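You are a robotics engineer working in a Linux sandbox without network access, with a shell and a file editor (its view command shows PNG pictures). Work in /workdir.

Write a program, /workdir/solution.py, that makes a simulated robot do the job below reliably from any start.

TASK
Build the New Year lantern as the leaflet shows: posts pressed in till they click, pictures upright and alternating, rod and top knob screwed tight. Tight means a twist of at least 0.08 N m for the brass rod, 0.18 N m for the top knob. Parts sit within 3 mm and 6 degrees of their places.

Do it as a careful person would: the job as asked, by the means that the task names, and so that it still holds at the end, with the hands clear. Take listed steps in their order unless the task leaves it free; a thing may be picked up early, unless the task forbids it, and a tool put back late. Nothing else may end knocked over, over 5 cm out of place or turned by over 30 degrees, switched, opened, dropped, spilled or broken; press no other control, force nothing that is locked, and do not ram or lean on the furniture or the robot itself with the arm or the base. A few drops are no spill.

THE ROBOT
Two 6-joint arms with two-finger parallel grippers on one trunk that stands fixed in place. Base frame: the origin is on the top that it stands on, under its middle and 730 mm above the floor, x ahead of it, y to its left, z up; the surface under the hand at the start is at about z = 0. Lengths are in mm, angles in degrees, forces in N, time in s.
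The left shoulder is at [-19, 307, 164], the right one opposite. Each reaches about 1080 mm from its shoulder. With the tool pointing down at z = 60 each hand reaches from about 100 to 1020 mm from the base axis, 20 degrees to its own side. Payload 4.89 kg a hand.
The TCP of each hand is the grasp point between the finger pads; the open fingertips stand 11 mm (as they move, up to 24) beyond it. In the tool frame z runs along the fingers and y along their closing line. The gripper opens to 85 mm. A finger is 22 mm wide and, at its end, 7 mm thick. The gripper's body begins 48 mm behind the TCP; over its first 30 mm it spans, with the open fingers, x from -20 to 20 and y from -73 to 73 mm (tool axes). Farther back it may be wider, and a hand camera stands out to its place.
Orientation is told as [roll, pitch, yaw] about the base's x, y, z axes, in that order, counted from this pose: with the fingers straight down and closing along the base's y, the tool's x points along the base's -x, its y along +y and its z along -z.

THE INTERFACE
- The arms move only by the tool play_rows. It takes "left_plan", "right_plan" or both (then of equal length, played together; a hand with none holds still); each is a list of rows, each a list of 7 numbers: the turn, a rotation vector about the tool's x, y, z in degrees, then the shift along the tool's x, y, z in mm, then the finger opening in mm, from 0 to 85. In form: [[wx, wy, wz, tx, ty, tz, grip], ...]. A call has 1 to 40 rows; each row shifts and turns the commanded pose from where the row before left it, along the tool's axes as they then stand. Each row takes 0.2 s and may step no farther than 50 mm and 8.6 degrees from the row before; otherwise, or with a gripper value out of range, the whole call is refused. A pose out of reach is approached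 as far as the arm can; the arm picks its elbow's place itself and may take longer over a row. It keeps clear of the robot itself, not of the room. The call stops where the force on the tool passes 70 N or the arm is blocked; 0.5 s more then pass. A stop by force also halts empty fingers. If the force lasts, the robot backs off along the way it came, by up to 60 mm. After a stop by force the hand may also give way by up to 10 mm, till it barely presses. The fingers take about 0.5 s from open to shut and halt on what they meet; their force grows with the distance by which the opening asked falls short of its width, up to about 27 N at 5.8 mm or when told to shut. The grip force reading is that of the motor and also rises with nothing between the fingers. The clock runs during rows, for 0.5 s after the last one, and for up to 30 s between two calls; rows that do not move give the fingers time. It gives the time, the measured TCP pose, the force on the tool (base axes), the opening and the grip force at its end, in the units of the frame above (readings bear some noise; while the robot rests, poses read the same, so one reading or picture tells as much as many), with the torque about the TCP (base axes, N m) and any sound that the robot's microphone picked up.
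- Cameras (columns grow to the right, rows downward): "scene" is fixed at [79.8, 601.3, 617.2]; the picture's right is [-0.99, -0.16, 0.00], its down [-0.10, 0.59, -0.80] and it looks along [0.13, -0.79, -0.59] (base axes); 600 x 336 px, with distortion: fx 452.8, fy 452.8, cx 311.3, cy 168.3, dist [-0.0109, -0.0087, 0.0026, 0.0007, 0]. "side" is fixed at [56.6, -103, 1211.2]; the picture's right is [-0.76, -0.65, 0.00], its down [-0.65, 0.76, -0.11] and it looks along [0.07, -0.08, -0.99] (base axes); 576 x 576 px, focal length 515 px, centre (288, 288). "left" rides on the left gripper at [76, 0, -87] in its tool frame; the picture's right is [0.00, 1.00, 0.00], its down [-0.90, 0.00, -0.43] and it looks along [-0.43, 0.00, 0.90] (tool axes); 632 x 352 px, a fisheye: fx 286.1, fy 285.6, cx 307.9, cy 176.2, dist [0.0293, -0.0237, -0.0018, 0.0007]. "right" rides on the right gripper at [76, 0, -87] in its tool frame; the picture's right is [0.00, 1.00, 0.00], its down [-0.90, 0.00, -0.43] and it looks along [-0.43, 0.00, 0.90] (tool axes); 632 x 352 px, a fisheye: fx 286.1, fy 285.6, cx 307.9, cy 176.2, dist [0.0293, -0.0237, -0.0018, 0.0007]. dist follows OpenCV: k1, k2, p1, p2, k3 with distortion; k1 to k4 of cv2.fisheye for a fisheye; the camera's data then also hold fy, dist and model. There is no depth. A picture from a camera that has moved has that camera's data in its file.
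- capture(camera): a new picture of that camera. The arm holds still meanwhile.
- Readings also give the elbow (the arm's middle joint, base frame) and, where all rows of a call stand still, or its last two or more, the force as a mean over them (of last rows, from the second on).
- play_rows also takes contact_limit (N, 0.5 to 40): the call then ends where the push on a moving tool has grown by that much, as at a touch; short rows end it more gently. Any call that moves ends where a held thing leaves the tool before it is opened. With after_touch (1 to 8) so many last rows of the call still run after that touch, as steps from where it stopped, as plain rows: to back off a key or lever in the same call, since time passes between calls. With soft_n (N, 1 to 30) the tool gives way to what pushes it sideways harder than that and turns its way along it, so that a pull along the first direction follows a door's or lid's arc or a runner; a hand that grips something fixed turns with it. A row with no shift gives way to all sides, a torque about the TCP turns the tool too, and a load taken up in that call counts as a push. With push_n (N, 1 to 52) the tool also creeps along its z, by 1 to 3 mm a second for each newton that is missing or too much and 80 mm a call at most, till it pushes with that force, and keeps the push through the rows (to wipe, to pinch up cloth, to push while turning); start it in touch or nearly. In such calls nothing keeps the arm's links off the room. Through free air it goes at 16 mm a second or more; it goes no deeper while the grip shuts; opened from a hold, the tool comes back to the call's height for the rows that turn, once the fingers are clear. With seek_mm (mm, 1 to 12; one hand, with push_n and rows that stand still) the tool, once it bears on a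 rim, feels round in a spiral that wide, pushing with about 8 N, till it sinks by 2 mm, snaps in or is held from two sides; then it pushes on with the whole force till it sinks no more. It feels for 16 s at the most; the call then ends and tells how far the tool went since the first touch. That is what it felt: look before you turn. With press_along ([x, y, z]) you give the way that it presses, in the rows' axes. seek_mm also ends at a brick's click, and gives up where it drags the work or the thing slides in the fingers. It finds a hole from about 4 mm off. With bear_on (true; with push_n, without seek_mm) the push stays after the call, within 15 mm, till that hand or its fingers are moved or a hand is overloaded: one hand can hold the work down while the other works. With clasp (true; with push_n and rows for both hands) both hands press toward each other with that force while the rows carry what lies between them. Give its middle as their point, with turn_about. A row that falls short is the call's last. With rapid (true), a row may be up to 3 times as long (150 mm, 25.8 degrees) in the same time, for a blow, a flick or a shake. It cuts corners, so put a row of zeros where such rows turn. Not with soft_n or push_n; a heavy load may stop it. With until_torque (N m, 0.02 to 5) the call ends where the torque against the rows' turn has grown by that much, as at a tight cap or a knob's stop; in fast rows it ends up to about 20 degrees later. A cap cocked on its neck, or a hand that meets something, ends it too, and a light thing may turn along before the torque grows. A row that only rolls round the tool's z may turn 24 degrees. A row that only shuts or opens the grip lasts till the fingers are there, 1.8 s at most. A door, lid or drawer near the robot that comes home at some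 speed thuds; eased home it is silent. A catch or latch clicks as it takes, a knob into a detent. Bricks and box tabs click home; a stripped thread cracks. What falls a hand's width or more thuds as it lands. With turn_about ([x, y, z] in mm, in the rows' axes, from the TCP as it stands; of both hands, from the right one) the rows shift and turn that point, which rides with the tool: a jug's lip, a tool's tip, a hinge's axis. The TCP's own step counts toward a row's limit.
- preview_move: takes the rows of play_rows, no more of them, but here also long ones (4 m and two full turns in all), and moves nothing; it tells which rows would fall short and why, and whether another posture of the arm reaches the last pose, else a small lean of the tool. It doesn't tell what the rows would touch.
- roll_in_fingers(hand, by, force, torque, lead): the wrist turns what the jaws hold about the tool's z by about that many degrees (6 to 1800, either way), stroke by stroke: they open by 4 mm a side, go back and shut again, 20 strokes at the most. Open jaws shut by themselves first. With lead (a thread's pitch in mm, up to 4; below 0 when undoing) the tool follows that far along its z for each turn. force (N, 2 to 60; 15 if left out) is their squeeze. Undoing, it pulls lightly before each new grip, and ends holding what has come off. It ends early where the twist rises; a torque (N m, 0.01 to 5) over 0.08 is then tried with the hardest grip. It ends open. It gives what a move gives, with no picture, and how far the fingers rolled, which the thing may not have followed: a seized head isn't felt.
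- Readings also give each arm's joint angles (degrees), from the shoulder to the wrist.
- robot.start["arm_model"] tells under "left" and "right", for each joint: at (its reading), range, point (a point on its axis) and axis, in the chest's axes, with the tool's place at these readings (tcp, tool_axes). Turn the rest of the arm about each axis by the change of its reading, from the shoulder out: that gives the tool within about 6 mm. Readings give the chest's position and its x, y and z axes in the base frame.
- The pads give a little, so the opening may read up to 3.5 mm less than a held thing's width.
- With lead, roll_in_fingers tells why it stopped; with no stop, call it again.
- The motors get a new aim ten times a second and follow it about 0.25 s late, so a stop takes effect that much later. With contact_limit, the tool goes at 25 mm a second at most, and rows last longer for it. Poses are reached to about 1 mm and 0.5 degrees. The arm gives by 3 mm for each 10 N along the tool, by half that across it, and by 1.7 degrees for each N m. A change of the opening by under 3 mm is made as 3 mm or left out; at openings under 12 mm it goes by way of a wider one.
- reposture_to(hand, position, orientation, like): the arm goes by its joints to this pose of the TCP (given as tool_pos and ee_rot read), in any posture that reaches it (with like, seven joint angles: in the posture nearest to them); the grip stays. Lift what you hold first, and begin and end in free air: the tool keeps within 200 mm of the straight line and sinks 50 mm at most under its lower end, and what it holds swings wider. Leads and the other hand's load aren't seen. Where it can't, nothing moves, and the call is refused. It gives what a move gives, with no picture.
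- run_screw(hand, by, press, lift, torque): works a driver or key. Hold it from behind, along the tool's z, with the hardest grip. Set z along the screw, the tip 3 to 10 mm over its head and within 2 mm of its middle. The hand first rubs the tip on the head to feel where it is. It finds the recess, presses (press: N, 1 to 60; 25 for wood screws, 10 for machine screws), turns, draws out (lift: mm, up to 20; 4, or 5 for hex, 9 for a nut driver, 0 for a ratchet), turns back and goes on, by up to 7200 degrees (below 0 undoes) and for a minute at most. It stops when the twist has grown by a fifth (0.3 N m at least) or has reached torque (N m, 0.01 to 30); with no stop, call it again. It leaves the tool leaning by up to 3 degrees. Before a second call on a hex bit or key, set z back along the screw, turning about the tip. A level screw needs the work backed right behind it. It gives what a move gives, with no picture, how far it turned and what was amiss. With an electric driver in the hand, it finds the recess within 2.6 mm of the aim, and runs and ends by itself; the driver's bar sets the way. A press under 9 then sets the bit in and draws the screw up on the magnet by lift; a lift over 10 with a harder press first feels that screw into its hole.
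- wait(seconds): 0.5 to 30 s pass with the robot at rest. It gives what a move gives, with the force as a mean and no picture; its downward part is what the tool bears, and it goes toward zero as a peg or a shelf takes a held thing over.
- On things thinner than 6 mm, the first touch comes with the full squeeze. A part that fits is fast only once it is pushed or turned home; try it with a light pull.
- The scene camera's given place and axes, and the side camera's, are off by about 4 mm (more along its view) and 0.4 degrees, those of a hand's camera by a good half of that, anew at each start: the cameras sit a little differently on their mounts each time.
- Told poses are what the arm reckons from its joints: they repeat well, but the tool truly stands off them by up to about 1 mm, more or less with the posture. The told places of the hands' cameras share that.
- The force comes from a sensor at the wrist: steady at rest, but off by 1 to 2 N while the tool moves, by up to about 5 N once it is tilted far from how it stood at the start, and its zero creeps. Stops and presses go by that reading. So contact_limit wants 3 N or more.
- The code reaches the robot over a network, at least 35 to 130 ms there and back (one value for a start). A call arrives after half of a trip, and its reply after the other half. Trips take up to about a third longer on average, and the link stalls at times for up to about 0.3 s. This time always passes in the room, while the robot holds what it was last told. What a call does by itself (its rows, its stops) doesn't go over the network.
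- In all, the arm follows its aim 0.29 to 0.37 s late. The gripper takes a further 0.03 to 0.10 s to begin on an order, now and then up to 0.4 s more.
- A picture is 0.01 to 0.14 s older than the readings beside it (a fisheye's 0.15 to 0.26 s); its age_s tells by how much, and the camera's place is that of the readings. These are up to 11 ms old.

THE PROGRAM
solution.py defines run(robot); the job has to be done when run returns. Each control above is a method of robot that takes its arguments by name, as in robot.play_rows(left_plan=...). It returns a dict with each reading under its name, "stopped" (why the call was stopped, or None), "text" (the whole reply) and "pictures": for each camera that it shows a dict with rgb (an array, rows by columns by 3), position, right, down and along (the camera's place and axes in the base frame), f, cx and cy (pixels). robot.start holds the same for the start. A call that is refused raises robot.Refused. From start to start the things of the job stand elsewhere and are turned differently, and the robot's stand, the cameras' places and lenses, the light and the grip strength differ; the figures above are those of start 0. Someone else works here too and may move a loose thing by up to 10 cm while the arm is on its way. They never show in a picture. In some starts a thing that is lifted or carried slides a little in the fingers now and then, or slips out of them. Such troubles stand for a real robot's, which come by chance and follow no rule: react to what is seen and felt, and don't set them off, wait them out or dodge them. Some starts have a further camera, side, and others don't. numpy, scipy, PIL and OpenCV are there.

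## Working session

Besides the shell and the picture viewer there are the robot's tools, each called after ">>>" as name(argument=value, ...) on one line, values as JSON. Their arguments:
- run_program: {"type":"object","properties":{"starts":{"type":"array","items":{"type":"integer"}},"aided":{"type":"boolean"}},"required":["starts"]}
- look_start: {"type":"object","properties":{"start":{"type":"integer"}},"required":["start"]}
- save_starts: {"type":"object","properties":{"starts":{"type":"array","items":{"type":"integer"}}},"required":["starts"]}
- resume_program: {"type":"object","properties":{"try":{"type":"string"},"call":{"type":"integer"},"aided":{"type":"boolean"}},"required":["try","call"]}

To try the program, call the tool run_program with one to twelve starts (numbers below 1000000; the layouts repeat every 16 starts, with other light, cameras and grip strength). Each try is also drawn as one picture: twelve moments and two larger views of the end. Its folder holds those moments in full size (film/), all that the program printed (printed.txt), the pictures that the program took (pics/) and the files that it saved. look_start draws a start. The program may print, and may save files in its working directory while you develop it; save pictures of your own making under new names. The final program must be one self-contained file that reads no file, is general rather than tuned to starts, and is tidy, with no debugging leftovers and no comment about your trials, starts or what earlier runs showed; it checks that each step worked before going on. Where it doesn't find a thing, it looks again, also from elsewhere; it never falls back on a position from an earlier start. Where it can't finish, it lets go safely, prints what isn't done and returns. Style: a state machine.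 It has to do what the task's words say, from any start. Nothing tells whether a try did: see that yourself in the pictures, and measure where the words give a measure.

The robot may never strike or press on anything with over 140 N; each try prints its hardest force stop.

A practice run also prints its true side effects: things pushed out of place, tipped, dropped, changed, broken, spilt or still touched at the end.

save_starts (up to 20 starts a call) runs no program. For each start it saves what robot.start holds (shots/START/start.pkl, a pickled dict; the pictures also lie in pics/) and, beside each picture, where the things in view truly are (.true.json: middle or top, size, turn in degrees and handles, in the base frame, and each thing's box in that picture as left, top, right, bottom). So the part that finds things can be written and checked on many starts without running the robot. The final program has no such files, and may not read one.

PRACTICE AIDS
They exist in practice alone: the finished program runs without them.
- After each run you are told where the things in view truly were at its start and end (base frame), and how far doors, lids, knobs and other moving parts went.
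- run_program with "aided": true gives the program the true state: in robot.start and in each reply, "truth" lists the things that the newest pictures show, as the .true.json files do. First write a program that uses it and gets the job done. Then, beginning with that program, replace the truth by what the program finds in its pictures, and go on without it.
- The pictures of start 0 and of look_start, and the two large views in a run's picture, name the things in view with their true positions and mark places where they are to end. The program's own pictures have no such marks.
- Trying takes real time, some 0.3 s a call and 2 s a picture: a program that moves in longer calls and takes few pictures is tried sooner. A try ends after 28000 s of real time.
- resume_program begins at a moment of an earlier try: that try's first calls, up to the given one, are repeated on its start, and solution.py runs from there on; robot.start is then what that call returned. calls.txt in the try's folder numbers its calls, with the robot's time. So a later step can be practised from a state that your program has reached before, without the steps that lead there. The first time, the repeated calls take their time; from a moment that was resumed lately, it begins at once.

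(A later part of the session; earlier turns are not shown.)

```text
start 24: the program ran to its end; ended at 1580 s after 437 calls; force stops 0; side effects: none; picture: runs/035_start24/film.png
truly, at the start (base frame, mm): lantern base middle [372.0, -363.0, 19.0], turned -1.0 degrees; light ring middle [45.0, -744.0, 10.0], turned -96.0 degrees; shade tube middle [335.0, -204.0, 35.0], turned 126.0 degrees; lantern crown middle [391.0, -24.0, 5.0], turned -69.0 degrees; blossom pane middle [58.0, -113.0, 69.0], turned 35.0 degrees; blossom pane middle [79.0, -142.0, 69.0], turned 35.0 degrees; blossom pane middle [100.0, -171.0, 69.0], turned 35.0 degrees; bamboo pane middle [121.0, -201.0, 69.0], turned 35.0 degrees; bamboo pane middle [143.0, -227.0, 69.0], turned 35.0 degrees; bamboo pane middle [163.0, -259.0, 69.0], turned 35.0 degrees; lantern roof middle [380.0, -657.0, 28.0], turned -83.0 degrees; jade ring middle [393.0, -830.0, 5.0], turned 62.0 degrees; brass rod middle [192.0, -656.0, 92.0], turned 169.0 degrees; lantern post middle [193.0, -532.0, 69.0], turned 169.0 degrees; lantern post middle [186.0, -572.0, 69.0], turned 169.0 degrees; lantern post middle [178.0, -611.0, 69.0], turned 169.0 degrees
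truly, at the end (base frame, mm): lantern base middle [370.0, -363.0, 19.0], turned -2.0 degrees; light ring middle [370.0, -363.0, 36.0], turned -143.0 degrees; shade tube middle [369.0, -363.0, 71.0], turned 3.0 degrees; lantern crown middle [369.0, -363.0, 121.0], turned 118.0 degrees; blossom pane middle [318.0, -330.0, 77.0], turned 58.0 degrees; blossom pane middle [423.0, -334.0, 77.0], turned -62.0 degrees; blossom pane middle [367.0, -423.0, 77.0], turned 178.0 degrees; bamboo pane middle [422.0, -394.0, 77.0], turned 58.0 degrees; bamboo pane middle [316.0, -391.0, 77.0], turned 118.0 degrees; bamboo pane middle [372.0, -302.0, 77.0], turned -2.0 degrees; lantern roof middle [371.0, -363.0, 154.0], turned 178.0 degrees; jade ring middle [371.0, -362.0, 187.0], turned 141.0 degrees; brass rod middle [370.0, -363.0, 114.0], turned 175.0 degrees; lantern post middle [333.0, -422.0, 74.0], turned -32.0 degrees; lantern post middle [300.0, -361.0, 74.0], turned 89.0 degrees; lantern post middle [403.0, -425.0, 74.0], turned 90.0 degrees
08 1381s] recover cpu 440
[408 1381s] search cpu 440
[410 1412s]   cand top knob 1.44 q 0.90 tone 0.92 at [  66.5 -663.2   14. ] z [0. 0. 1.] 
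[410 1412s]   cand top knob 1.42 q 0.87 tone 0.92 at [  66.6 -663.2   14. ] z [0. 0. 1.] 
[410 1412s]   cand top knob 1.29 q 0.91 tone 0.94 at [  60.7 -665.5    8.5] z [0.1 0.  1. ] 
[410 1412s] resume cpu 483
[410 1412s] next_step cpu 483
[410 1412s] unblock cpu 483
Trouble: the top knob cannot be taken as it seems to lie.
[410 1412s] recover cpu 483
[410 1412s] search cpu 483
[412 1443s]   cand top knob 1.51 q 0.96 tone 0.92 at [  66.1 -663.6   14. ] z [0. 0. 1.] 
[412 1443s]   cand top knob 1.51 q 0.96 tone 0.92 at [  66.1 -663.5   14. ] z [0. 0. 1.] 
[412 1443s]   cand top knob 1.33 q 0.97 tone 0.94 at [  60.5 -665.9    8.6] z [0.1 0.  1. ] 
[412 1443s] resume cpu 525
[412 1443s] next_step cpu 525
[412 1443s] unblock cpu 526
Trouble: the top knob cannot be taken as it seems to lie.
[412 1443s] recover cpu 526
[412 1443s] search cpu 526
[414 1474s]   cand top knob 1.46 q 0.91 tone 0.92 at [  66.1 -663.4   14. ] z [0. 0. 1.] 
[414 1474s]   cand top knob 1.44 q 0.90 tone 0.92 at [  66.1 -663.4   14. ] z [0. 0. 1.] 
[414 1474s]   cand top knob 1.30 q 0.96 tone 0.95 at [  61.5 -665.5    9.4] z [0.1 0.  1. ] 
[414 1474s] resume cpu 567
[414 1474s] next_step cpu 567
[414 1474s] unblock cpu 567
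Trouble: the top knob cannot be taken as it seems to lie.
[414 1474s] recover cpu 567
[414 1474s] search cpu 567
[416 1505s]   cand top knob 1.42 q 0.88 tone 0.91 at [  66.2 -663.7   14. ] z [0. 0. 1.] 
[416 1505s]   cand top knob 1.36 q 0.84 tone 0.9 at [  66.2 -663.7   14. ] z [0. 0. 1.] 
[416 1505s]   cand top knob 1.26 q 0.91 tone 0.93 at [  61.7 -665.5    9.6] z [0.1 0.  1. ] 
[416 1505s] resume cpu 608
[416 1505s] next_step cpu 608
[416 1505s] unblock cpu 608
Trouble: the top knob cannot be taken as it seems to lie.
[416 1505s] recover cpu 608
[416 1505s] resume cpu 608
[416 1505s] tidy cpu 608
[419 1546s]   see rack ok q 0.83 tone 0.85 moved [-12.2   1.3   0. ] -0.5 
[422 1553s]   grasp rack gap 63.8 F [0.9 0.2 1.7] off [ 0.4 -0.1  0.2]
[426 1559s]   see rack ok q 0.63 tone 0.89 moved [0.3 0.3 0. ] 0.3 
[426 1559s] tidy cpu 627
[428 1564s]   see rack ok q 0.61 tone 0.91 moved [-4.4  3.2  0. ] -0.1 
[431 1571s]   grasp rack gap 63.8 F [2.4 1.  0.4] off [-0.2  0.1  0. ]
[435 1577s]   see rack ok q 0.59 tone 0.88 moved [0. 1. 0.] 0.2 
[435 1577s] tidy cpu 627
[435 1577s] finish cpu 627
Not done: the top knob is not in place.

start 26: the program ran to its end; ended at 1534 s after 451 calls; force stops 0; side effects: none; picture: runs/035_start26/film.png
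truly, at the start (base frame, mm): lantern base middle [320.0, -655.0, 19.0], turned -158.0 degrees; light ring middle [32.0, -1041.0, 10.0], turned 113.0 degrees; shade tube middle [312.0, -208.0, 35.0], turned 109.0 degrees; lantern crown middle [410.0, -394.0, 5.0], turned 6.0 degrees; blossom pane middle [204.0, -293.0, 69.0], turned 2.0 degrees; blossom pane middle [205.0, -329.0, 69.0], turned 2.0 degrees; blossom pane middle [206.0, -365.0, 69.0], turned 2.0 degrees; bamboo pane middle [207.0, -401.0, 69.0], turned 2.0 degrees; bamboo pane middle [208.0, -437.0, 69.0], turned 2.0 degrees; bamboo pane middle [209.0, -473.0, 69.0], turned 2.0 degrees; lantern roof middle [402.0, -895.0, 28.0], turned -86.0 degrees; jade ring middle [180.0, -989.0, 5.0], turned 65.0 degrees; brass rod middle [123.0, -843.0, 92.0], turned -172.0 degrees; lantern post middle [84.0, -725.0, 69.0], turned -172.0 degrees; lantern post middle [90.0, -765.0, 69.0], turned -172.0 degrees; lantern post middle [95.0, -805.0, 69.0], turned -172.0 degrees
truly, at the end (base frame, mm): lantern base middle [312.0, -693.0, 19.0], turned 81.0 degrees; light ring middle [311.0, -694.0, 36.0], turned -78.0 degrees; lantern crown middle [312.0, -694.0, 121.0], turned -159.0 degrees; blossom pane middle [334.0, -750.0, 77.0], turned -159.0 degrees; blossom pane middle [251.0, -685.0, 77.0], turned -99.0 degrees; blossom pane middle [350.0, -646.0, 77.0], turned 141.0 degrees; bamboo pane middle [290.0, -637.0, 77.0], turned -159.0 degrees; bamboo pane middle [273.0, -741.0, 77.0], turned -39.0 degrees; bamboo pane middle [372.0, -703.0, 77.0], turned -99.0 degrees; lantern roof middle [311.0, -693.0, 154.0], turned 141.0 degrees; jade ring middle [311.0, -693.0, 187.0], turned -2.0 degrees; brass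 rod middle [312.0, -693.0, 114.0], turned 120.0 degrees; lantern post middle [246.0, -719.0, 74.0], turned 81.0 degrees; lantern post middle [322.0, -624.0, 74.0], turned 67.0 degrees; lantern post middle [301.0, -763.0, 74.0], turned 66.0 degrees; lantern post middle [377.0, -668.0, 74.0], turned 141.0 degrees
 moved [-0.3  0.9  0. ] -0.1 err [-1.3  0.9 -0.5] yaw 0 tilt 0.0/0
[394 1169s]   stop: stopped in row 12 (right hand): LIM F [ 0.3 -0.3  0.7] p [ 319.5 -689.5  228. ]
[394 1169s]   lower [0.9 0.3 0.3] F [ 0.3 -0.3  0.7]
[396 1170s]   see top knob ok q 0.77 tone 0.86 moved [ 0.3 -0.5 -0. ] -0.0 
[397 1173s] fit cpu 117
[398 1175s]   stop: stopped in row 7 (right hand): LIM F [ 0.9 -0.9  0.4] p [ 310.8 -693.1  226.8]
[398 1175s]   lower [ 0.3 -0.5  0. ] F [ 0.9 -0.9  0.4]
[398 1175s] tighten cpu 117
[399 1237s]   screw None [ 311.2 -693.9  222.5] {'right_torque': [0.2, 0.06, -0.04], 'right_finger_gap': 42.2, 'fingers rolled': 1050.0}
[400 1298s]   screw None [ 311.2 -693.6  218.6] {'right_torque': [0.07, 0.01, -0.04], 'right_finger_gap': 41.1, 'fingers rolled': 900.0}
[401 1331s]   screw the twist at the wrist rose to the torque asked for [ 311.4 -693.9  217.9] {'right_torque': [0.02, 0.0, -0.03], 'right_finger_gap': 40.8, 'fingers rolled': 204.0}
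[403 1334s] check cpu 117
[404 1334s]   see base ok q 0.74 tone None moved [0.1 0.  0. ] -0.1 err [-1.3 -0.1 -0.5] yaw 0 tilt 0.0/0
[404 1334s]   see top knob ok q 0.85 tone 0.91 moved [0.9 0.1 1.8] 0.0 
[404 1334s]   check top knob True 1.8
[404 1334s] next_step cpu 118
[404 1334s] tidy cpu 118
[406 1370s]   see rack ok q 0.66 tone 0.59 moved [12.  -4.9  0. ] 0.4 
[409 1376s]   grasp rack gap 63.9 F [ 2.  -0.5  0.1] off [ 0.2 -0.3 -0.2]
[413 1386s]   see rack ok q 0.53 tone 0.99 moved [0.5 0.3 0. ] -0.4 
[413 1386s] tidy cpu 146
[415 1415s]   see rack ok q 0.57 tone 0.89 moved [-0.3  0.1  0. ] 0.4 
[418 1422s]   grasp rack gap 63.9 F [ 0.6 -0.4  1. ] off [ 0.1 -0.3 -0.3]
[422 1430s]   see rack ok q 0.55 tone 0.84 moved [0.4 0.6 0. ] 0.2 
[422 1430s] tidy cpu 169
[424 1452s]   see rack ok q 0.56 tone 0.81 moved [ 2.4 -5.2  0. ] 0.0 
[427 1458s]   grasp rack gap 63.9 F [ 0.1 -0.2  1.4] off [ 0.  -0.1 -0.2]
[431 1465s]   see rack ok q 0.45 tone 0.8 moved [0.5 1.8 0. ] 0.2 
[431 1465s] tidy cpu 190
[433 1491s]   see rack ok q 0.63 tone 0.75 moved [-5.3 15.1  0. ] 0.5 
[436 1497s]   grasp rack gap 63.9 F [ 0.8 -0.2  1.2] off [ 0.4 -0.1  0.1]
[440 1502s]   see rack ok q 0.58 tone 0.83 moved [0.  0.7 0. ] -0.1 
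[440 1502s] tidy cpu 210
[442 1513s]   see rack ok q 0.50 tone 0.83 moved [-1.1 13.8  0. ] 0.2 
[445 1520s]   grasp rack gap 63.9 F [ 0.3 -0.7  0.7] off [-0.1  0.1  0.1]
[449 1527s]   see rack ok q 0.60 tone 0.88 moved [ 1.  -0.7  0. ] 0.3 
[449 1527s] tidy cpu 216
[449 1527s] finish cpu 216
The lantern is built.

start 27: the program ran to its end; ended at 1307 s after 400 calls; force stops 0; side effects: none; picture: runs/035_start27/film.png
truly, at the start (base frame, mm): lantern base middle [303.0, -537.0, 19.0], turned -178.0 degrees; light ring middle [223.0, -975.0, 10.0], turned 176.0 degrees; shade tube middle [327.0, -167.0, 35.0], turned -85.0 degrees; lantern crown middle [353.0, -329.0, 5.0], turned 86.0 degrees; blossom pane middle [203.0, -190.0, 69.0], turned -6.0 degrees; blossom pane middle [199.0, -225.0, 69.0], turned -6.0 degrees; blossom pane middle [196.0, -261.0, 69.0], turned -6.0 degrees; bamboo pane middle [192.0, -297.0, 69.0], turned -6.0 degrees; bamboo pane middle [189.0, -333.0, 69.0], turned -6.0 degrees; bamboo pane middle [185.0, -369.0, 69.0], turned -6.0 degrees; lantern roof middle [407.0, -773.0, 28.0], turned 80.0 degrees; jade ring middle [297.0, -1018.0, 5.0], turned 34.0 degrees; brass rod middle [185.0, -804.0, 92.0], turned 170.0 degrees; lantern post middle [186.0, -680.0, 69.0], turned 170.0 degrees; lantern post middle [178.0, -720.0, 69.0], turned 170.0 degrees; lantern post middle [171.0, -759.0, 69.0], turned 170.0 degrees
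truly, at the end (base frame, mm): lantern base middle [409.0, -542.0, 19.0], turned 119.0 degrees; light ring middle [409.0, -542.0, 36.0], turned -81.0 degrees; shade tube middle [410.0, -542.0, 71.0], turned -177.0 degrees; lantern crown middle [409.0, -542.0, 121.0], turned -61.0 degrees; blossom pane middle [355.0, -571.0, 77.0], turned -62.0 degrees; blossom pane middle [410.0, -481.0, 77.0], turned -1.0 degrees; blossom pane middle [461.0, -573.0, 77.0], turned 58.0 degrees; bamboo pane middle [462.0, -513.0, 77.0], turned -62.0 degrees; bamboo pane middle [407.0, -603.0, 77.0], turned -1.0 degrees; bamboo pane middle [357.0, -510.0, 77.0], turned -121.0 degrees; lantern roof middle [408.0, -541.0, 154.0], turned -1.0 degrees; jade ring middle [408.0, -542.0, 187.0], turned -58.0 degrees; brass rod middle [409.0, -542.0, 114.0], turned 138.0 degrees; lantern post middle [445.0, -482.0, 74.0], turned 179.0 degrees; lantern post middle [372.0, -601.0, 74.0], turned 44.0 degrees; lantern post middle [339.0, -540.0, 74.0], turned 60.0 degrees
] yaw 0 tilt 0.0/0
[360 1073s]   see jade ring ok q 0.95 tone 0.85 moved [-0.4  0.1  0.7] -0.0 err [-0.1  0.4  0.7] yaw 0 tilt 0.3/0
[360 1073s]   check jade ring True 0.7
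[360 1073s] next_step cpu 105
[360 1073s] fetch cpu 106
[360 1073s]   move top knob [ 134. -930.    0.] z [  0.   0. -10.] to [ 408.3 -541.7  199.4] z [  0.   0. -10.] merit 1.30 w 28
[362 1079s]   see top knob ok q 0.82 tone 0.99 moved [8.  1.9 0. ] 0.0 
[365 1085s]   grasp top knob gap 27.2 F [ 0.6 -0.1  1.6] off [ 0.3 -0.1 -0.4]
[366 1087s] bring cpu 106
[368 1091s]   see top knob ok q 0.72 tone 0.85 moved [ 0.3 -0.2 -1.1] -0.0 
[368 1091s]   see top knob ok q 0.70 tone 0.85 moved [-0.1  0.2 -0.2] -0.0 
[368 1091s]   see base ok q 0.88 tone None moved [-0.1  0.5  0. ] 0.1 err [-0.8  0.8 -0.5] yaw 1 tilt 0.0/0
[370 1096s]   stop: stopped in row 12 (right hand): LIM F [0.3 0.4 1.3] p [ 414.9 -535.8  226.5]
[370 1096s]   lower [0.  0.2 0.1] F [0.3 0.4 1.3]
[372 1098s]   see top knob ok q 0.75 tone 0.89 moved [ 0.2 -0.1 -0.1] -0.0 
[373 1100s] fit cpu 106
[374 1102s]   stop: stopped in row 7 (right hand): LIM F [ 0.9 -0.2  1.9] p [ 409.3 -542.   225.1]
[374 1102s]   lower [ 0.6 -0.1 -0.2] F [ 0.9 -0.2  1.9]
[374 1102s] tighten cpu 106
[375 1167s]   screw None [ 409. -542.  221.] {'right_torque': [-0.05, -0.05, 0.0], 'right_finger_gap': 41.2, 'fingers rolled': 1050.0}
[376 1228s]   screw None [ 409.4 -543.   217.6] {'right_torque': [0.05, -0.05, 0.01], 'right_finger_gap': 41.2, 'fingers rolled': 900.0}
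[377 1262s]   screw the twist at the wrist rose to the torque asked for [ 408.8 -541.9  216.5] {'right_torque': [-0.15, 0.03, 0.0], 'right_finger_gap': 41.2, 'fingers rolled': 181.0}
[379 1265s] check cpu 107
[380 1265s]   see base ok q 0.80 tone None moved [-0.  -0.1  0. ] -0.3 err [-0.8  0.6 -0.5] yaw 0 tilt 0.0/0
[380 1265s]   see top knob ok q 0.88 tone 0.96 moved [0.3 0.4 1.9] -0.0 
[380 1265s]   check top knob True 1.9
[380 1265s] next_step cpu 107
[380 1265s] tidy cpu 107
[382 1270s]   see rack ok q 0.61 tone 0.81 moved [-8.8 11.1  0. ] -0.0 
[385 1278s]   grasp rack gap 64.0 F [0.  1.4 2.2] off [ 0.1 -0.3  0.2]
[389 1290s]   see rack ok q 0.64 tone 0.83 moved [ 0.2 -0.   0. ] 0.6 
[389 1290s] tidy cpu 108
[391 1291s]   see rack ok q 0.64 tone 0.83 moved [-0.1 -0.2  0. ] 0.1 
[394 1298s]   grasp rack gap 64.0 F [0.5 0.4 2.2] off [0.1 0.4 0.1]
[398 1303s]   see rack ok q 0.64 tone 0.9 moved [ 0.8 -0.7  0. ] 0.4 
[398 1303s] tidy cpu 108
[398 1303s] finish cpu 108
The lantern is built.

start 28: the program ran to its end; ended at 1392 s after 418 calls; force stops 0; side effects: none; picture: runs/035_start28/film.png
truly, at the start (base frame, mm): lantern base middle [278.0, -410.0, 19.0], turned 16.0 degrees; light ring middle [335.0, -829.0, 10.0], turned 162.0 degrees; shade tube middle [143.0, -162.0, 35.0], turned -77.0 degrees; lantern crown middle [414.0, -49.0, 5.0], turned 149.0 degrees; blossom pane middle [245.0, -93.0, 69.0], turned -4.0 degrees; blossom pane middle [242.0, -129.0, 69.0], turned -4.0 degrees; blossom pane middle [240.0, -165.0, 69.0], turned -4.0 degrees; bamboo pane middle [238.0, -201.0, 69.0], turned -4.0 degrees; bamboo pane middle [235.0, -237.0, 69.0], turned -4.0 degrees; bamboo pane middle [233.0, -273.0, 69.0], turned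 -4.0 degrees; lantern roof middle [420.0, -655.0, 28.0], turned -90.0 degrees; jade ring middle [107.0, -673.0, 5.0], turned -85.0 degrees; brass rod middle [222.0, -685.0, 92.0], turned 163.0 degrees; lantern post middle [236.0, -562.0, 69.0], turned 163.0 degrees; lantern post middle [225.0, -600.0, 69.0], turned 163.0 degrees; lantern post middle [213.0, -639.0, 69.0], turned 163.0 degrees
truly, at the end (base frame, mm): lantern base middle [395.0, -277.0, 19.0], turned -168.0 degrees; light ring middle [395.0, -278.0, 36.0], turned 54.0 degrees; shade tube middle [394.0, -278.0, 71.0], turned -170.0 degrees; lantern crown middle [396.0, -278.0, 121.0], turned 12.0 degrees; blossom pane middle [383.0, -218.0, 77.0], turned 11.0 degrees; blossom pane middle [350.0, -318.0, 77.0], turned -48.0 degrees; blossom pane middle [453.0, -296.0, 77.0], turned -108.0 degrees; bamboo pane middle [408.0, -337.0, 77.0], turned 12.0 degrees; bamboo pane middle [440.0, -237.0, 77.0], turned -48.0 degrees; bamboo pane middle [337.0, -259.0, 77.0], turned 72.0 degrees; lantern roof middle [395.0, -278.0, 154.0], turned -168.0 degrees; jade ring middle [395.0, -278.0, 187.0], turned -104.0 degrees; brass rod middle [395.0, -277.0, 114.0], turned -172.0 degrees; lantern post middle [373.0, -344.0, 74.0], turned -169.0 degrees; lantern post middle [464.0, -263.0, 74.0], turned 87.0 degrees; lantern post middle [349.0, -225.0, 74.0], turned 117.0 degrees
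76 1150s]   lower [-0.3 -0.4  0.2] F [-0.3 -0.2  0. ]
[378 1154s] check cpu 106
[379 1154s]   see top knob ok q 0.77 tone 0.98 moved [-0.3 -0.3  0. ] 2.0 
[379 1154s] next_step cpu 106
[379 1154s] fetch cpu 107
[379 1154s]   move top knob [  11.7 -768.3    0. ] z [  0.   0. -10.] to [ 394.1 -276.9  199.4] z [  0.   0. -10.] merit 1.30 w 28
[381 1156s]   see top knob ok q 0.92 tone 0.99 moved [0.5 0.1 0. ] 0.0 
[384 1163s]   grasp top knob gap 27.6 F [ 0.1 -1.  -0.2] off [ 0.1  0.2 -0. ]
[385 1164s] bring cpu 107
[387 1170s]   see top knob ok q 0.68 tone 0.9 moved [ 0.3  0.1 -1.1] -0.0 
[387 1170s]   see top knob ok q 0.65 tone 0.89 moved [-0.3  0.2 -0.1] -0.0 
[387 1170s]   see base ok q 0.90 tone None moved [-0.1  0.4  0. ] -0.1 err [-1.   0.5 -0.5] yaw -0 tilt 0.0/0
[389 1174s]   stop: stopped in row 13 (right hand): LIM F [ 0.7 -1.   0.2] p [ 394.9 -268.6  227.2]
[389 1174s]   lower [ 0.4 -0.3  0.1] F [ 0.7 -1.   0.2]
[391 1176s]   see top knob ok q 0.68 tone 0.87 moved [ 0.2 -0.  -0.1] 0.0 
[393 1180s] fit cpu 107
[394 1182s]   stop: stopped in row 7 (right hand): LIM F [ 1.4 -0.9  1.1] p [ 394.4 -276.4  225.7]
[394 1182s]   lower [ 0.4  0.3 -0.3] F [ 1.4 -0.9  1.1]
[394 1182s] tighten cpu 107
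[395 1245s]   screw None [ 395.  -276.5  222. ] {'right_torque': [0.1, 0.12, 0.0], 'right_finger_gap': 40.9, 'fingers rolled': 1050.0}
[396 1307s]   screw None [ 395.7 -276.2  218.8] {'right_torque': [0.09, 0.07, 0.01], 'right_finger_gap': 40.9, 'fingers rolled': 900.0}
[397 1341s]   screw the twist at the wrist rose to the torque asked for [ 394.2 -275.9  218.6] {'right_torque': [0.2, 0.16, 0.01], 'right_finger_gap': 40.9, 'fingers rolled': 202.0}
[399 1344s] check cpu 107
[400 1344s]   see base ok q 0.78 tone None moved [ 0.5 -0.4  0. ] -0.1 err [-0.5  0.  -0.5] yaw -0 tilt 0.0/0
[400 1344s]   see top knob ok q 0.95 tone 0.94 moved [0.  0.7 0.9] 0.0 
[400 1344s]   check top knob True 0.9
[400 1344s] next_step cpu 108
[400 1344s] tidy cpu 108
[402 1365s]   see rack ok q 0.60 tone 0.82 moved [ 2.7 13.5  0. ] 0.0 
[405 1372s]   grasp rack gap 64.0 F [ 1.2 -1.   0.1] off [-0.1 -0.2 -0. ]
[409 1377s]   see rack ok q 0.59 tone 0.91 moved [0.6 4.4 0. ] 0.2 
[409 1377s] tidy cpu 122
[411 1380s]   see rack ok q 0.59 tone 0.99 moved [-0.4 -4.2  0. ] -0.3 
[414 1386s]   grasp rack gap 64.0 F [-0.5  1.  -0.9] off [-0.2 -0.1  0.1]
[418 1392s]   see rack ok q 0.61 tone 0.91 moved [-0.4 -0.4  0. ] 0.2 
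[418 1392s] tidy cpu 123
[418 1392s] finish cpu 123
The lantern is built.

start 29: the program ran to its end; ended at 1373 s after 429 calls; force stops 0; side effects: none; picture: runs/035_start29/film.png
truly, at the start (base frame, mm): lantern base middle [320.0, -465.0, 19.0], turned -12.0 degrees; light ring middle [100.0, -815.0, 10.0], turned 152.0 degrees; shade tube middle [67.0, -210.0, 35.0], turned -100.0 degrees; lantern crown middle [499.0, -240.0, 5.0], turned -8.0 degrees; blossom pane middle [225.0, -130.0, 69.0], turned 0.0 degrees; blossom pane middle [225.0, -166.0, 69.0], turned 0.0 degrees; blossom pane middle [225.0, -202.0, 69.0], turned 0.0 degrees; bamboo pane middle [225.0, -238.0, 69.0], turned 0.0 degrees; bamboo pane middle [225.0, -274.0, 69.0], turned 0.0 degrees; bamboo pane middle [225.0, -310.0, 69.0], turned 0.0 degrees; lantern roof middle [443.0, -690.0, 28.0], turned -92.0 degrees; jade ring middle [89.0, -684.0, 5.0], turned -33.0 degrees; brass rod middle [244.0, -779.0, 92.0], turned 176.0 degrees; lantern post middle [231.0, -656.0, 69.0], turned 176.0 degrees; lantern post middle [228.0, -695.0, 69.0], turned 176.0 degrees; lantern post middle [225.0, -735.0, 69.0], turned 176.0 degrees
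truly, at the end (base frame, mm): lantern base middle [434.0, -468.0, 19.0], turned -135.0 degrees; light ring middle [435.0, -468.0, 36.0], turned 165.0 degrees; shade tube middle [435.0, -469.0, 71.0], turned 109.0 degrees; lantern crown middle [434.0, -468.0, 121.0], turned 45.0 degrees; blossom pane middle [450.0, -409.0, 77.0], turned -15.0 degrees; blossom pane middle [375.0, -483.0, 77.0], turned -75.0 degrees; blossom pane middle [478.0, -511.0, 77.0], turned -135.0 degrees; bamboo pane middle [391.0, -425.0, 77.0], turned 45.0 degrees; bamboo pane middle [418.0, -526.0, 77.0], turned -15.0 degrees; bamboo pane middle [493.0, -452.0, 77.0], turned 105.0 degrees; lantern roof middle [434.0, -468.0, 154.0], turned 165.0 degrees; jade ring middle [435.0, -468.0, 187.0], turned -61.0 degrees; brass rod middle [434.0, -468.0, 114.0], turned 154.0 degrees; lantern post middle [384.0, -517.0, 74.0], turned 179.0 degrees; lantern post middle [502.0, -486.0, 74.0], turned 59.0 degrees; lantern post middle [484.0, -418.0, 74.0], turned 91.0 degrees
ne 0.83 moved [-0.4 -0.1  0. ] 0.0 
[392 1141s]   see top knob ok q 0.56 tone 0.83 moved [-0.9 -0.5 -0.1] 0.0 
[393 1142s] fit cpu 105
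[394 1147s]   stop: stopped in row 18 (right hand): LIM F [-0.2  0.9  0. ] p [ 125.8 -762.1   28.7]
[394 1147s]   lower [-0.2  0.4  0.5] F [-0.2  0.9  0. ]
[396 1150s] check cpu 105
[397 1150s]   see top knob ok q 0.75 tone 0.95 moved [0.6 0.7 0. ] -6.0 
[397 1150s] next_step cpu 105
[397 1150s] fetch cpu 106
[397 1150s]   move top knob [ 120.6 -767.3    0. ] z [  0.   0. -10.] to [ 434.8 -469.6  199.4] z [  0.   0. -10.] merit 1.30 w 28
[399 1156s]   see top knob ok q 0.87 tone 1.0 moved [ 0.6 -0.2  0. ] 0.0 
[402 1163s]   grasp top knob gap 28.1 F [ 0.6  0.3 -0.6] off [ 0.1 -0.  -0. ]
[403 1164s] bring cpu 106
[406 1176s]   see top knob ok q 0.61 tone 0.84 moved [ 0.1 -0.2 -0.7] 0.0 
[406 1176s]   see top knob ok q 0.61 tone 0.83 moved [-0.2 -0.  -0.1] -0.0 
[406 1176s]   see base ok q 0.84 tone None moved [0.  0.4 0. ] 0.0 err [ 0.9 -1.2 -0.5] yaw 0 tilt 0.0/0
[408 1180s]   stop: stopped in row 13 (right hand): LIM F [-0.1  0.7  0.3] p [ 439.2 -461.7  227.3]
[408 1180s]   lower [-0.1  0.1  0.2] F [-0.1  0.7  0.3]
[410 1182s]   see top knob ok q 0.61 tone 0.85 moved [ 0.4 -0.2 -0.1] -0.0 
[411 1185s] fit cpu 107
[412 1187s]   stop: stopped in row 6 (right hand): LIM F [-0.8  1.3 -0.1] p [ 434.2 -468.8  225.7]
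[412 1187s]   lower [-0.6  0.3 -0.4] F [-0.8  1.3 -0.1]
[412 1187s] tighten cpu 107
[413 1252s]   screw None [ 434.5 -468.5  221.6] {'right_torque': [-0.03, 0.04, 0.01], 'right_finger_gap': 42.0, 'fingers rolled': 1050.0}
[414 1314s]   screw None [ 433.8 -468.3  218.3] {'right_torque': [-0.11, 0.01, 0.02], 'right_finger_gap': 42.0, 'fingers rolled': 900.0}
[415 1348s]   screw the twist at the wrist rose to the torque asked for [ 434.  -468.   217.3] {'right_torque': [-0.08, 0.01, 0.02], 'right_finger_gap': 41.6, 'fingers rolled': 200.0}
[417 1351s] check cpu 107
[418 1351s]   see base ok q 0.74 tone None moved [-0.9  0.1  0. ] -0.2 err [-0.  -1.1 -0.5] yaw 0 tilt 0.0/0
[418 1351s]   see top knob ok q 0.79 tone 0.93 moved [-0.6  0.8  0.3] 0.0 
[418 1351s]   check top knob True 0.3
[418 1351s] next_step cpu 107
[418 1351s] tidy cpu 107
[420 1355s]   see rack ok q 0.66 tone 0.96 moved [0.1 1.4 0. ] -0.2 
[423 1362s]   grasp rack gap 64.0 F [-0.4  0.7 -0.4] off [-0.3 -0.3  0.1]
[427 1370s]   see rack ok q 0.63 tone 0.98 moved [-0.1 -2.1  0. ] 0.2 
[427 1370s] tidy cpu 108
[427 1370s] finish cpu 108
The lantern is built.

start 30: the program ran to its end; ended at 1339 s after 431 calls; force stops 0; side effects: none; picture: runs/035_start30/film.png
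truly, at the start (base frame, mm): lantern base middle [293.0, -459.0, 19.0], turned -81.0 degrees; light ring middle [361.0, -908.0, 10.0], turned -54.0 degrees; shade tube middle [141.0, -269.0, 35.0], turned 98.0 degrees; lantern crown middle [383.0, -73.0, 5.0], turned 99.0 degrees; blossom pane middle [227.0, -138.0, 69.0], turned 2.0 degrees; blossom pane middle [228.0, -174.0, 69.0], turned 2.0 degrees; blossom pane middle [230.0, -210.0, 69.0], turned 2.0 degrees; bamboo pane middle [231.0, -246.0, 69.0], turned 2.0 degrees; bamboo pane middle [232.0, -282.0, 69.0], turned 2.0 degrees; bamboo pane middle [233.0, -318.0, 69.0], turned 2.0 degrees; lantern roof middle [420.0, -705.0, 28.0], turned -90.0 degrees; jade ring middle [248.0, -811.0, 5.0], turned -152.0 degrees; brass rod middle [258.0, -741.0, 92.0], turned -174.0 degrees; lantern post middle [222.0, -622.0, 69.0], turned -174.0 degrees; lantern post middle [226.0, -662.0, 69.0], turned -174.0 degrees; lantern post middle [231.0, -701.0, 69.0], turned -174.0 degrees
truly, at the end (base frame, mm): lantern base middle [415.0, -480.0, 19.0], turned 154.0 degrees; light ring middle [415.0, -479.0, 36.0], turned 41.0 degrees; shade tube middle [416.0, -479.0, 71.0], turned -92.0 degrees; lantern crown middle [415.0, -480.0, 121.0], turned -86.0 degrees; blossom pane middle [442.0, -425.0, 77.0], turned -26.0 degrees; blossom pane middle [354.0, -483.0, 77.0], turned -86.0 degrees; blossom pane middle [448.0, -530.0, 77.0], turned 34.0 degrees; bamboo pane middle [389.0, -535.0, 77.0], turned -26.0 degrees; bamboo pane middle [381.0, -429.0, 77.0], turned 34.0 degrees; bamboo pane middle [475.0, -476.0, 77.0], turned -87.0 degrees; lantern roof middle [415.0, -480.0, 154.0], turned -146.0 degrees; jade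 ring middle [415.0, -480.0, 187.0], turned 123.0 degrees; brass rod middle [415.0, -480.0, 114.0], turned 145.0 degrees; lantern post middle [478.0, -510.0, 74.0], turned 122.0 degrees; lantern post middle [357.0, -519.0, 74.0], turned 79.0 degrees; lantern post middle [473.0, -441.0, 74.0], turned 80.0 degrees
aw 0 tilt 0.0/0
[391 1116s]   see jade ring ok q 0.95 tone 0.95 moved [-0.4  0.6  0.7] -0.0 err [-0.5  0.6  0.7] yaw 0 tilt 0.3/0
[391 1116s]   check jade ring True 0.7
[391 1116s] next_step cpu 107
[391 1116s] fetch cpu 108
[391 1116s]   move top knob [ 118. -690.    0.] z [  0.   0. -10.] to [ 414.9 -480.   199.4] z [  0.   0. -10.] merit 1.30 w 28
[393 1121s]   see top knob ok q 0.80 tone 1.0 moved [-3.  -0.2  0. ] 0.0 
[396 1127s]   grasp top knob gap 27.2 F [0.9 0.  0.3] off [-0.4 -0.2  0.6]
[397 1129s] bring cpu 108
[399 1135s]   see top knob ok q 0.68 tone 0.82 moved [ 0.2 -0.2  0. ] -0.0 
[399 1135s]   see top knob ok q 0.78 tone 0.82 moved [ 0.3 -0.3 -0.1] -0.0 
[399 1135s]   see base ok q 0.86 tone None moved [0.1 0.2 0. ] -0.0 err [-0.   0.2 -0.5] yaw 0 tilt 0.0/0
[401 1140s]   stop: stopped in row 13 (right hand): LIM F [0.3 0.2 1.3] p [ 417.4 -470.9  228.1]
[401 1140s]   lower [-0.3  0.7 -0.3] F [0.3 0.2 1.3]
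[403 1142s]   see top knob ok q 0.81 tone 0.84 moved [ 0.1  0.  -0.1] -0.0 
[404 1144s] fit cpu 109
[405 1146s]   stop: stopped in row 6 (right hand): LIM F [-0.4  2.2  0.4] p [ 413.8 -479.   226.9]
[405 1146s]   lower [-0.3  0.3  0. ] F [-0.4  2.2  0.4]
[405 1146s] tighten cpu 109
[406 1208s]   screw None [ 415.  -479.6  221.9] {'right_torque': [-0.07, -0.06, 0.05], 'right_finger_gap': 41.2, 'fingers rolled': 1060.0}
[407 1268s]   screw None [ 414.7 -479.4  218.3] {'right_torque': [-0.02, 0.08, 0.01], 'right_finger_gap': 41.2, 'fingers rolled': 900.0}
[408 1301s]   screw the twist at the wrist rose to the torque asked for [ 415.1 -479.5  217.6] {'right_torque': [-0.09, 0.0, 0.03], 'right_finger_gap': 41.2, 'fingers rolled': 182.0}
[410 1304s] check cpu 109
[411 1304s]   see base ok q 0.81 tone None moved [-0.5 -0.1  0. ] -0.0 err [-0.5  0.1 -0.5] yaw 0 tilt 0.0/0
[411 1304s]   see top knob ok q 0.92 tone 0.94 moved [-0.4  0.7  1.6] 0.0 
[411 1304s]   check top knob True 1.6
[411 1304s] next_step cpu 109
[411 1304s] tidy cpu 109
[413 1308s]   see rack ok q 0.65 tone 0.6 moved [ 0.4 13.2  0. ] -0.3 
[416 1315s]   grasp rack gap 64.0 F [0.6 0.2 1.2] off [ 0.2  0.3 -0.1]
[420 1323s]   see rack ok q 0.66 tone 0.91 moved [0.5 4.5 0. ] 0.1 
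[420 1323s] tidy cpu 110
[422 1324s]   see rack ok q 0.60 tone 0.93 moved [ 0.  -4.9  0. ] 0.0 
[425 1330s]   grasp rack gap 64.0 F [0.  0.2 0.9] off [0.  0.  0.3]
[429 1335s]   see rack ok q 0.63 tone 0.96 moved [-0.2  0.8  0. ] 0.3 
[429 1335s] tidy cpu 110
[429 1335s] finish cpu 110
The lantern is built.

start 31: the program ran to its end; ended at 1305 s after 404 calls; force stops 0; side effects: none; picture: runs/035_start31/film.png
truly, at the start (base frame, mm): lantern base middle [405.0, -464.0, 19.0], turned 155.0 degrees; light ring middle [506.0, -870.0, 10.0], turned -63.0 degrees; shade tube middle [286.0, -74.0, 35.0], turned -109.0 degrees; lantern crown middle [442.0, -239.0, 5.0], turned -88.0 degrees; blossom pane middle [181.0, -135.0, 69.0], turned 5.0 degrees; blossom pane middle [184.0, -171.0, 69.0], turned 5.0 degrees; blossom pane middle [188.0, -207.0, 69.0], turned 5.0 degrees; bamboo pane middle [191.0, -242.0, 69.0], turned 5.0 degrees; bamboo pane middle [194.0, -278.0, 69.0], turned 5.0 degrees; bamboo pane middle [197.0, -314.0, 69.0], turned 5.0 degrees; lantern roof middle [421.0, -707.0, 28.0], turned -91.0 degrees; jade ring middle [351.0, -909.0, 5.0], turned 136.0 degrees; brass rod middle [148.0, -732.0, 92.0], turned 150.0 degrees; lantern post middle [190.0, -615.0, 69.0], turned 150.0 degrees; lantern post middle [170.0, -650.0, 69.0], turned 150.0 degrees; lantern post middle [150.0, -685.0, 69.0], turned 150.0 degrees
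truly, at the end (base frame, mm): lantern base middle [402.0, -466.0, 19.0], turned 155.0 degrees; light ring middle [402.0, -466.0, 36.0], turned 33.0 degrees; shade tube middle [402.0, -466.0, 71.0], turned 165.0 degrees; lantern crown middle [403.0, -465.0, 121.0], turned 95.0 degrees; blossom pane middle [342.0, -471.0, 77.0], turned 95.0 degrees; blossom pane middle [427.0, -411.0, 77.0], turned -24.0 degrees; blossom pane middle [438.0, -515.0, 77.0], turned 36.0 degrees; bamboo pane middle [377.0, -521.0, 77.0], turned -25.0 degrees; bamboo pane middle [367.0, -416.0, 77.0], turned 35.0 degrees; bamboo pane middle [463.0, -461.0, 77.0], turned -85.0 degrees; lantern roof middle [402.0, -466.0, 154.0], turned -144.0 degrees; jade ring middle [402.0, -466.0, 187.0], turned 112.0 degrees; brass rod middle [402.0, -466.0, 114.0], turned 166.0 degrees; lantern post middle [466.0, -495.0, 74.0], turned 124.0 degrees; lantern post middle [339.0, -437.0, 74.0], turned 50.0 degrees; lantern post middle [396.0, -396.0, 74.0], turned 82.0 degrees
 tilt 0.0/0
[363 1076s]   see jade ring ok q 0.97 tone 0.9 moved [-0.4  0.4  1.5] 0.0 err [-1.1 -0.3  1.5] yaw 0 tilt 0.2/0
[363 1076s]   check jade ring True 1.5
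[363 1076s] next_step cpu 104
[363 1076s] fetch cpu 105
[363 1076s]   move top knob [  14. -790.    0.] z [  0.   0. -10.] to [ 402.3 -466.7  199.4] z [  0.   0. -10.] merit 1.30 w 28
[365 1081s]   see top knob ok q 0.87 tone 0.98 moved [ 2.4 -0.3  0. ] 0.0 
[368 1087s]   grasp top knob gap 28.1 F [-0.5  0.5 -0.9] off [ 0.1 -0.4  0.1]
[369 1089s] bring cpu 105
[371 1096s]   see top knob ok q 0.62 tone 0.85 moved [0.2 0.2 0. ] -0.0 
[371 1096s]   see top knob ok q 0.64 tone 0.85 moved [ 0.4  0.2 -0.1] -0.0 
[371 1096s]   see base ok q 0.85 tone None moved [0.3 0.5 0. ] 0.1 err [-0.4 -1.2 -0.5] yaw -0 tilt 0.0/0
[373 1101s]   stop: stopped in row 13 (right hand): LIM F [-1.   0.6 -0.4] p [ 405.5 -459.8  227.4]
[373 1101s]   lower [-0.5 -1.   0. ] F [-1.   0.6 -0.4]
[375 1103s]   see top knob ok q 0.66 tone 0.84 moved [ 0.2 -0.  -0.1] -0.0 
[377 1106s] fit cpu 105
[378 1108s]   stop: stopped in row 6 (right hand): LIM F [-0.9  0.1 -3.1] p [ 401.9 -465.9  225.8]
[378 1108s]   lower [-0.5  0.6 -0.3] F [-0.9  0.1 -3.1]
[378 1108s] tighten cpu 105
[379 1172s]   screw None [ 402.  -466.5  224.1] {'right_torque': [-0.07, -0.04, 0.03], 'right_finger_gap': 41.9, 'fingers rolled': 1060.0}
[380 1232s]   screw None [ 401.9 -466.6  221.2] {'right_torque': [-0.06, -0.04, 0.02], 'right_finger_gap': 41.9, 'fingers rolled': 900.0}
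[381 1267s]   screw the twist at the wrist rose to the torque asked for [ 402.  -466.4  220.7] {'right_torque': [0.03, 0.0, 0.02], 'right_finger_gap': 41.9, 'fingers rolled': 182.0}
[383 1270s] check cpu 105
[384 1270s]   see base ok q 0.75 tone None moved [-0.6 -0.4  0. ] -0.2 err [ 0.  -0.6 -0.5] yaw 1 tilt 0.0/0
[384 1270s]   see top knob ok q 0.82 tone 0.9 moved [0.3 0.7 1.3] 0.0 
[384 1270s]   check top knob True 1.3
[384 1270s] next_step cpu 106
[384 1270s] tidy cpu 106
[386 1274s]   see rack ok q 0.65 tone 0.59 moved [ 0.9 13.2  0. ] -0.1 
[389 1281s]   grasp rack gap 64.0 F [ 1.   0.5 -1.2] off [0.2 0.1 0. ]
[393 1290s]   see rack ok q 0.61 tone 0.92 moved [1.1 0.4 0. ] 0.1 
[393 1290s] tidy cpu 106
[395 1291s]   see rack ok q 0.63 tone 0.97 moved [-0.1  0.8  0. ] 0.0 
[398 1297s]   grasp rack gap 64.0 F [-1.8  0.3  1.5] off [-0.1  0.3  0. ]
[402 1302s]   see rack ok q 0.61 tone 1.0 moved [0.2 0.5 0. ] 0.4 
[402 1302s] tidy cpu 107
[402 1302s] finish cpu 107
The lantern is built.
```

```bash
cd /workdir; for s in 16 17 21 22 23 24 26 27 28 29 30 31; do echo "== $s: $(grep -c Trouble runs/035_start$s/printed.txt)"; grep -n "Trouble\|not found\|Traceback" runs/035_start$s/printed.txt | cut -c1-150 | awk -F: '{k=$2 $3; if(k!=p) print; p=k}'; done; tail -n 2 tmp/snap{8,9,10,11,12,13,14,15}.log | cut -c1-200
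```

```text
== 16: 0
== 17: 16
143:Trouble: the shade tube does not go in.
157:Trouble: the base is not where it was.
365:Trouble: the bamboo pane is not where it was.
394:Trouble: the bamboo pane slipped out of the fingers.
490:Trouble: the top knob slipped out of the fingers.
502:Trouble: the top knob cannot be taken as it seems to lie.
== 21: 15
218:Trouble: the crown slipped out of the fingers.
267:Trouble: the blossom pane slipped out of the fingers.
389:Trouble: the top knob has not been seen.
401:Trouble: the top knob cannot be taken as it seems to lie.
== 22: 0
== 23: 2
370:Trouble: the jade ring is not where it was.
383:Trouble: the arm did not get through.
== 24: 14
345:Trouble: the jade ring is not between the fingers.
373:Trouble: the top knob cannot be taken as it seems to lie.
== 26: 0
== 27: 0
== 28: 0
== 29: 0
== 30: 1
285:Trouble: the bamboo pane slipped out of the fingers.
== 31: 0
==> tmp/snap8.log <==
8 cpu 101 robot 766 calls 262 rack[28. 50.] PARK:base>table13 (place_base 28s) base[50. 60.] ro13 li13 sh13 po12 po12 po13 po12 po13 po12 cr12 bl12 bl13 rack[39. 50.] bl11 ba13 ba12 ba12 ro13 ja13 PAR

==> tmp/snap9.log <==
9 cpu 74 robot 719 calls 242 PARK:base>table12 (place_base 30s) base[163. 180.] ro13 li13 sh12 po12 po13 po12 po13 po13 po12 cr12 bl13 bl13 bl12 ba13 ba13 ba12 ro13 ja13 PARK:top >table11 to13

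==> tmp/snap10.log <==
10 cpu 149 robot 795 calls 275 rack[217.  60.] PARK:base>table13 (place_base 37s) base[ 35. 120.] ro13 li13 sh13 po12 po13 po12 po13 po13 po13 cr12 bl13 bl13 bl12 ba13 ba13 ba12 ro13 ja13 PARK:top >ta

==> tmp/snap11.log <==
11 cpu 66 robot 705 calls 243 rack[96. 50.] PARK:base>table13 (place_base 31s) base[108.  60.] ro13 li13 sh13 po12 po13 po12 po13 po13 po13 cr12 bl13 bl13 bl12 ba13 ba13 ba12 ro13 ja13 to13 rack[11. 1

==> tmp/snap12.log <==
12 cpu 66 robot 713 calls 250 rack[32.  0.] PARK:base>table12 (place_base 29s) base[181. 180.] ro13 li13 sh6 po12 po12 po13 po13 po13 po13 cr12 bl13 bl13 bl12 ba13 ba13 ba12 ro13 ja12 PARK:top >table1

==> tmp/snap13.log <==
13 cpu 59 robot 736 calls 255 rack[96.  0.] PARK:base>table13 (place_base 24s) base[114. 120.] ro13 li13 sh11 po9 po13 po12 po13 po13 po12 cr12 bl13 bl13 bl12 ba13 ba12 ba12 ro13 ja12 PARK:top >table1

==> tmp/snap14.log <==
14 cpu 62 robot 706 calls 252 rack[80.  0.] PARK:base>table12 (place_base 27s) base[126. 120.] ro12 li13 sh11 po12 po13 po12 po13 po13 po13 cr12 bl13 bl13 bl12 ba12 ba12 ba13 ro13 ja13 PARK:top >table

==> tmp/snap15.log <==
15 cpu 55 robot 678 calls 232 rack[112.   0.] (place_base 24s) base[0. 0.] ro13 li13 sh13 po12 po12 po13 po13 po13 po13 cr12 bl13 bl13 bl12 ba13 ba13 ba12 ro13 ja13 to13 rack[16.  0.]
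```

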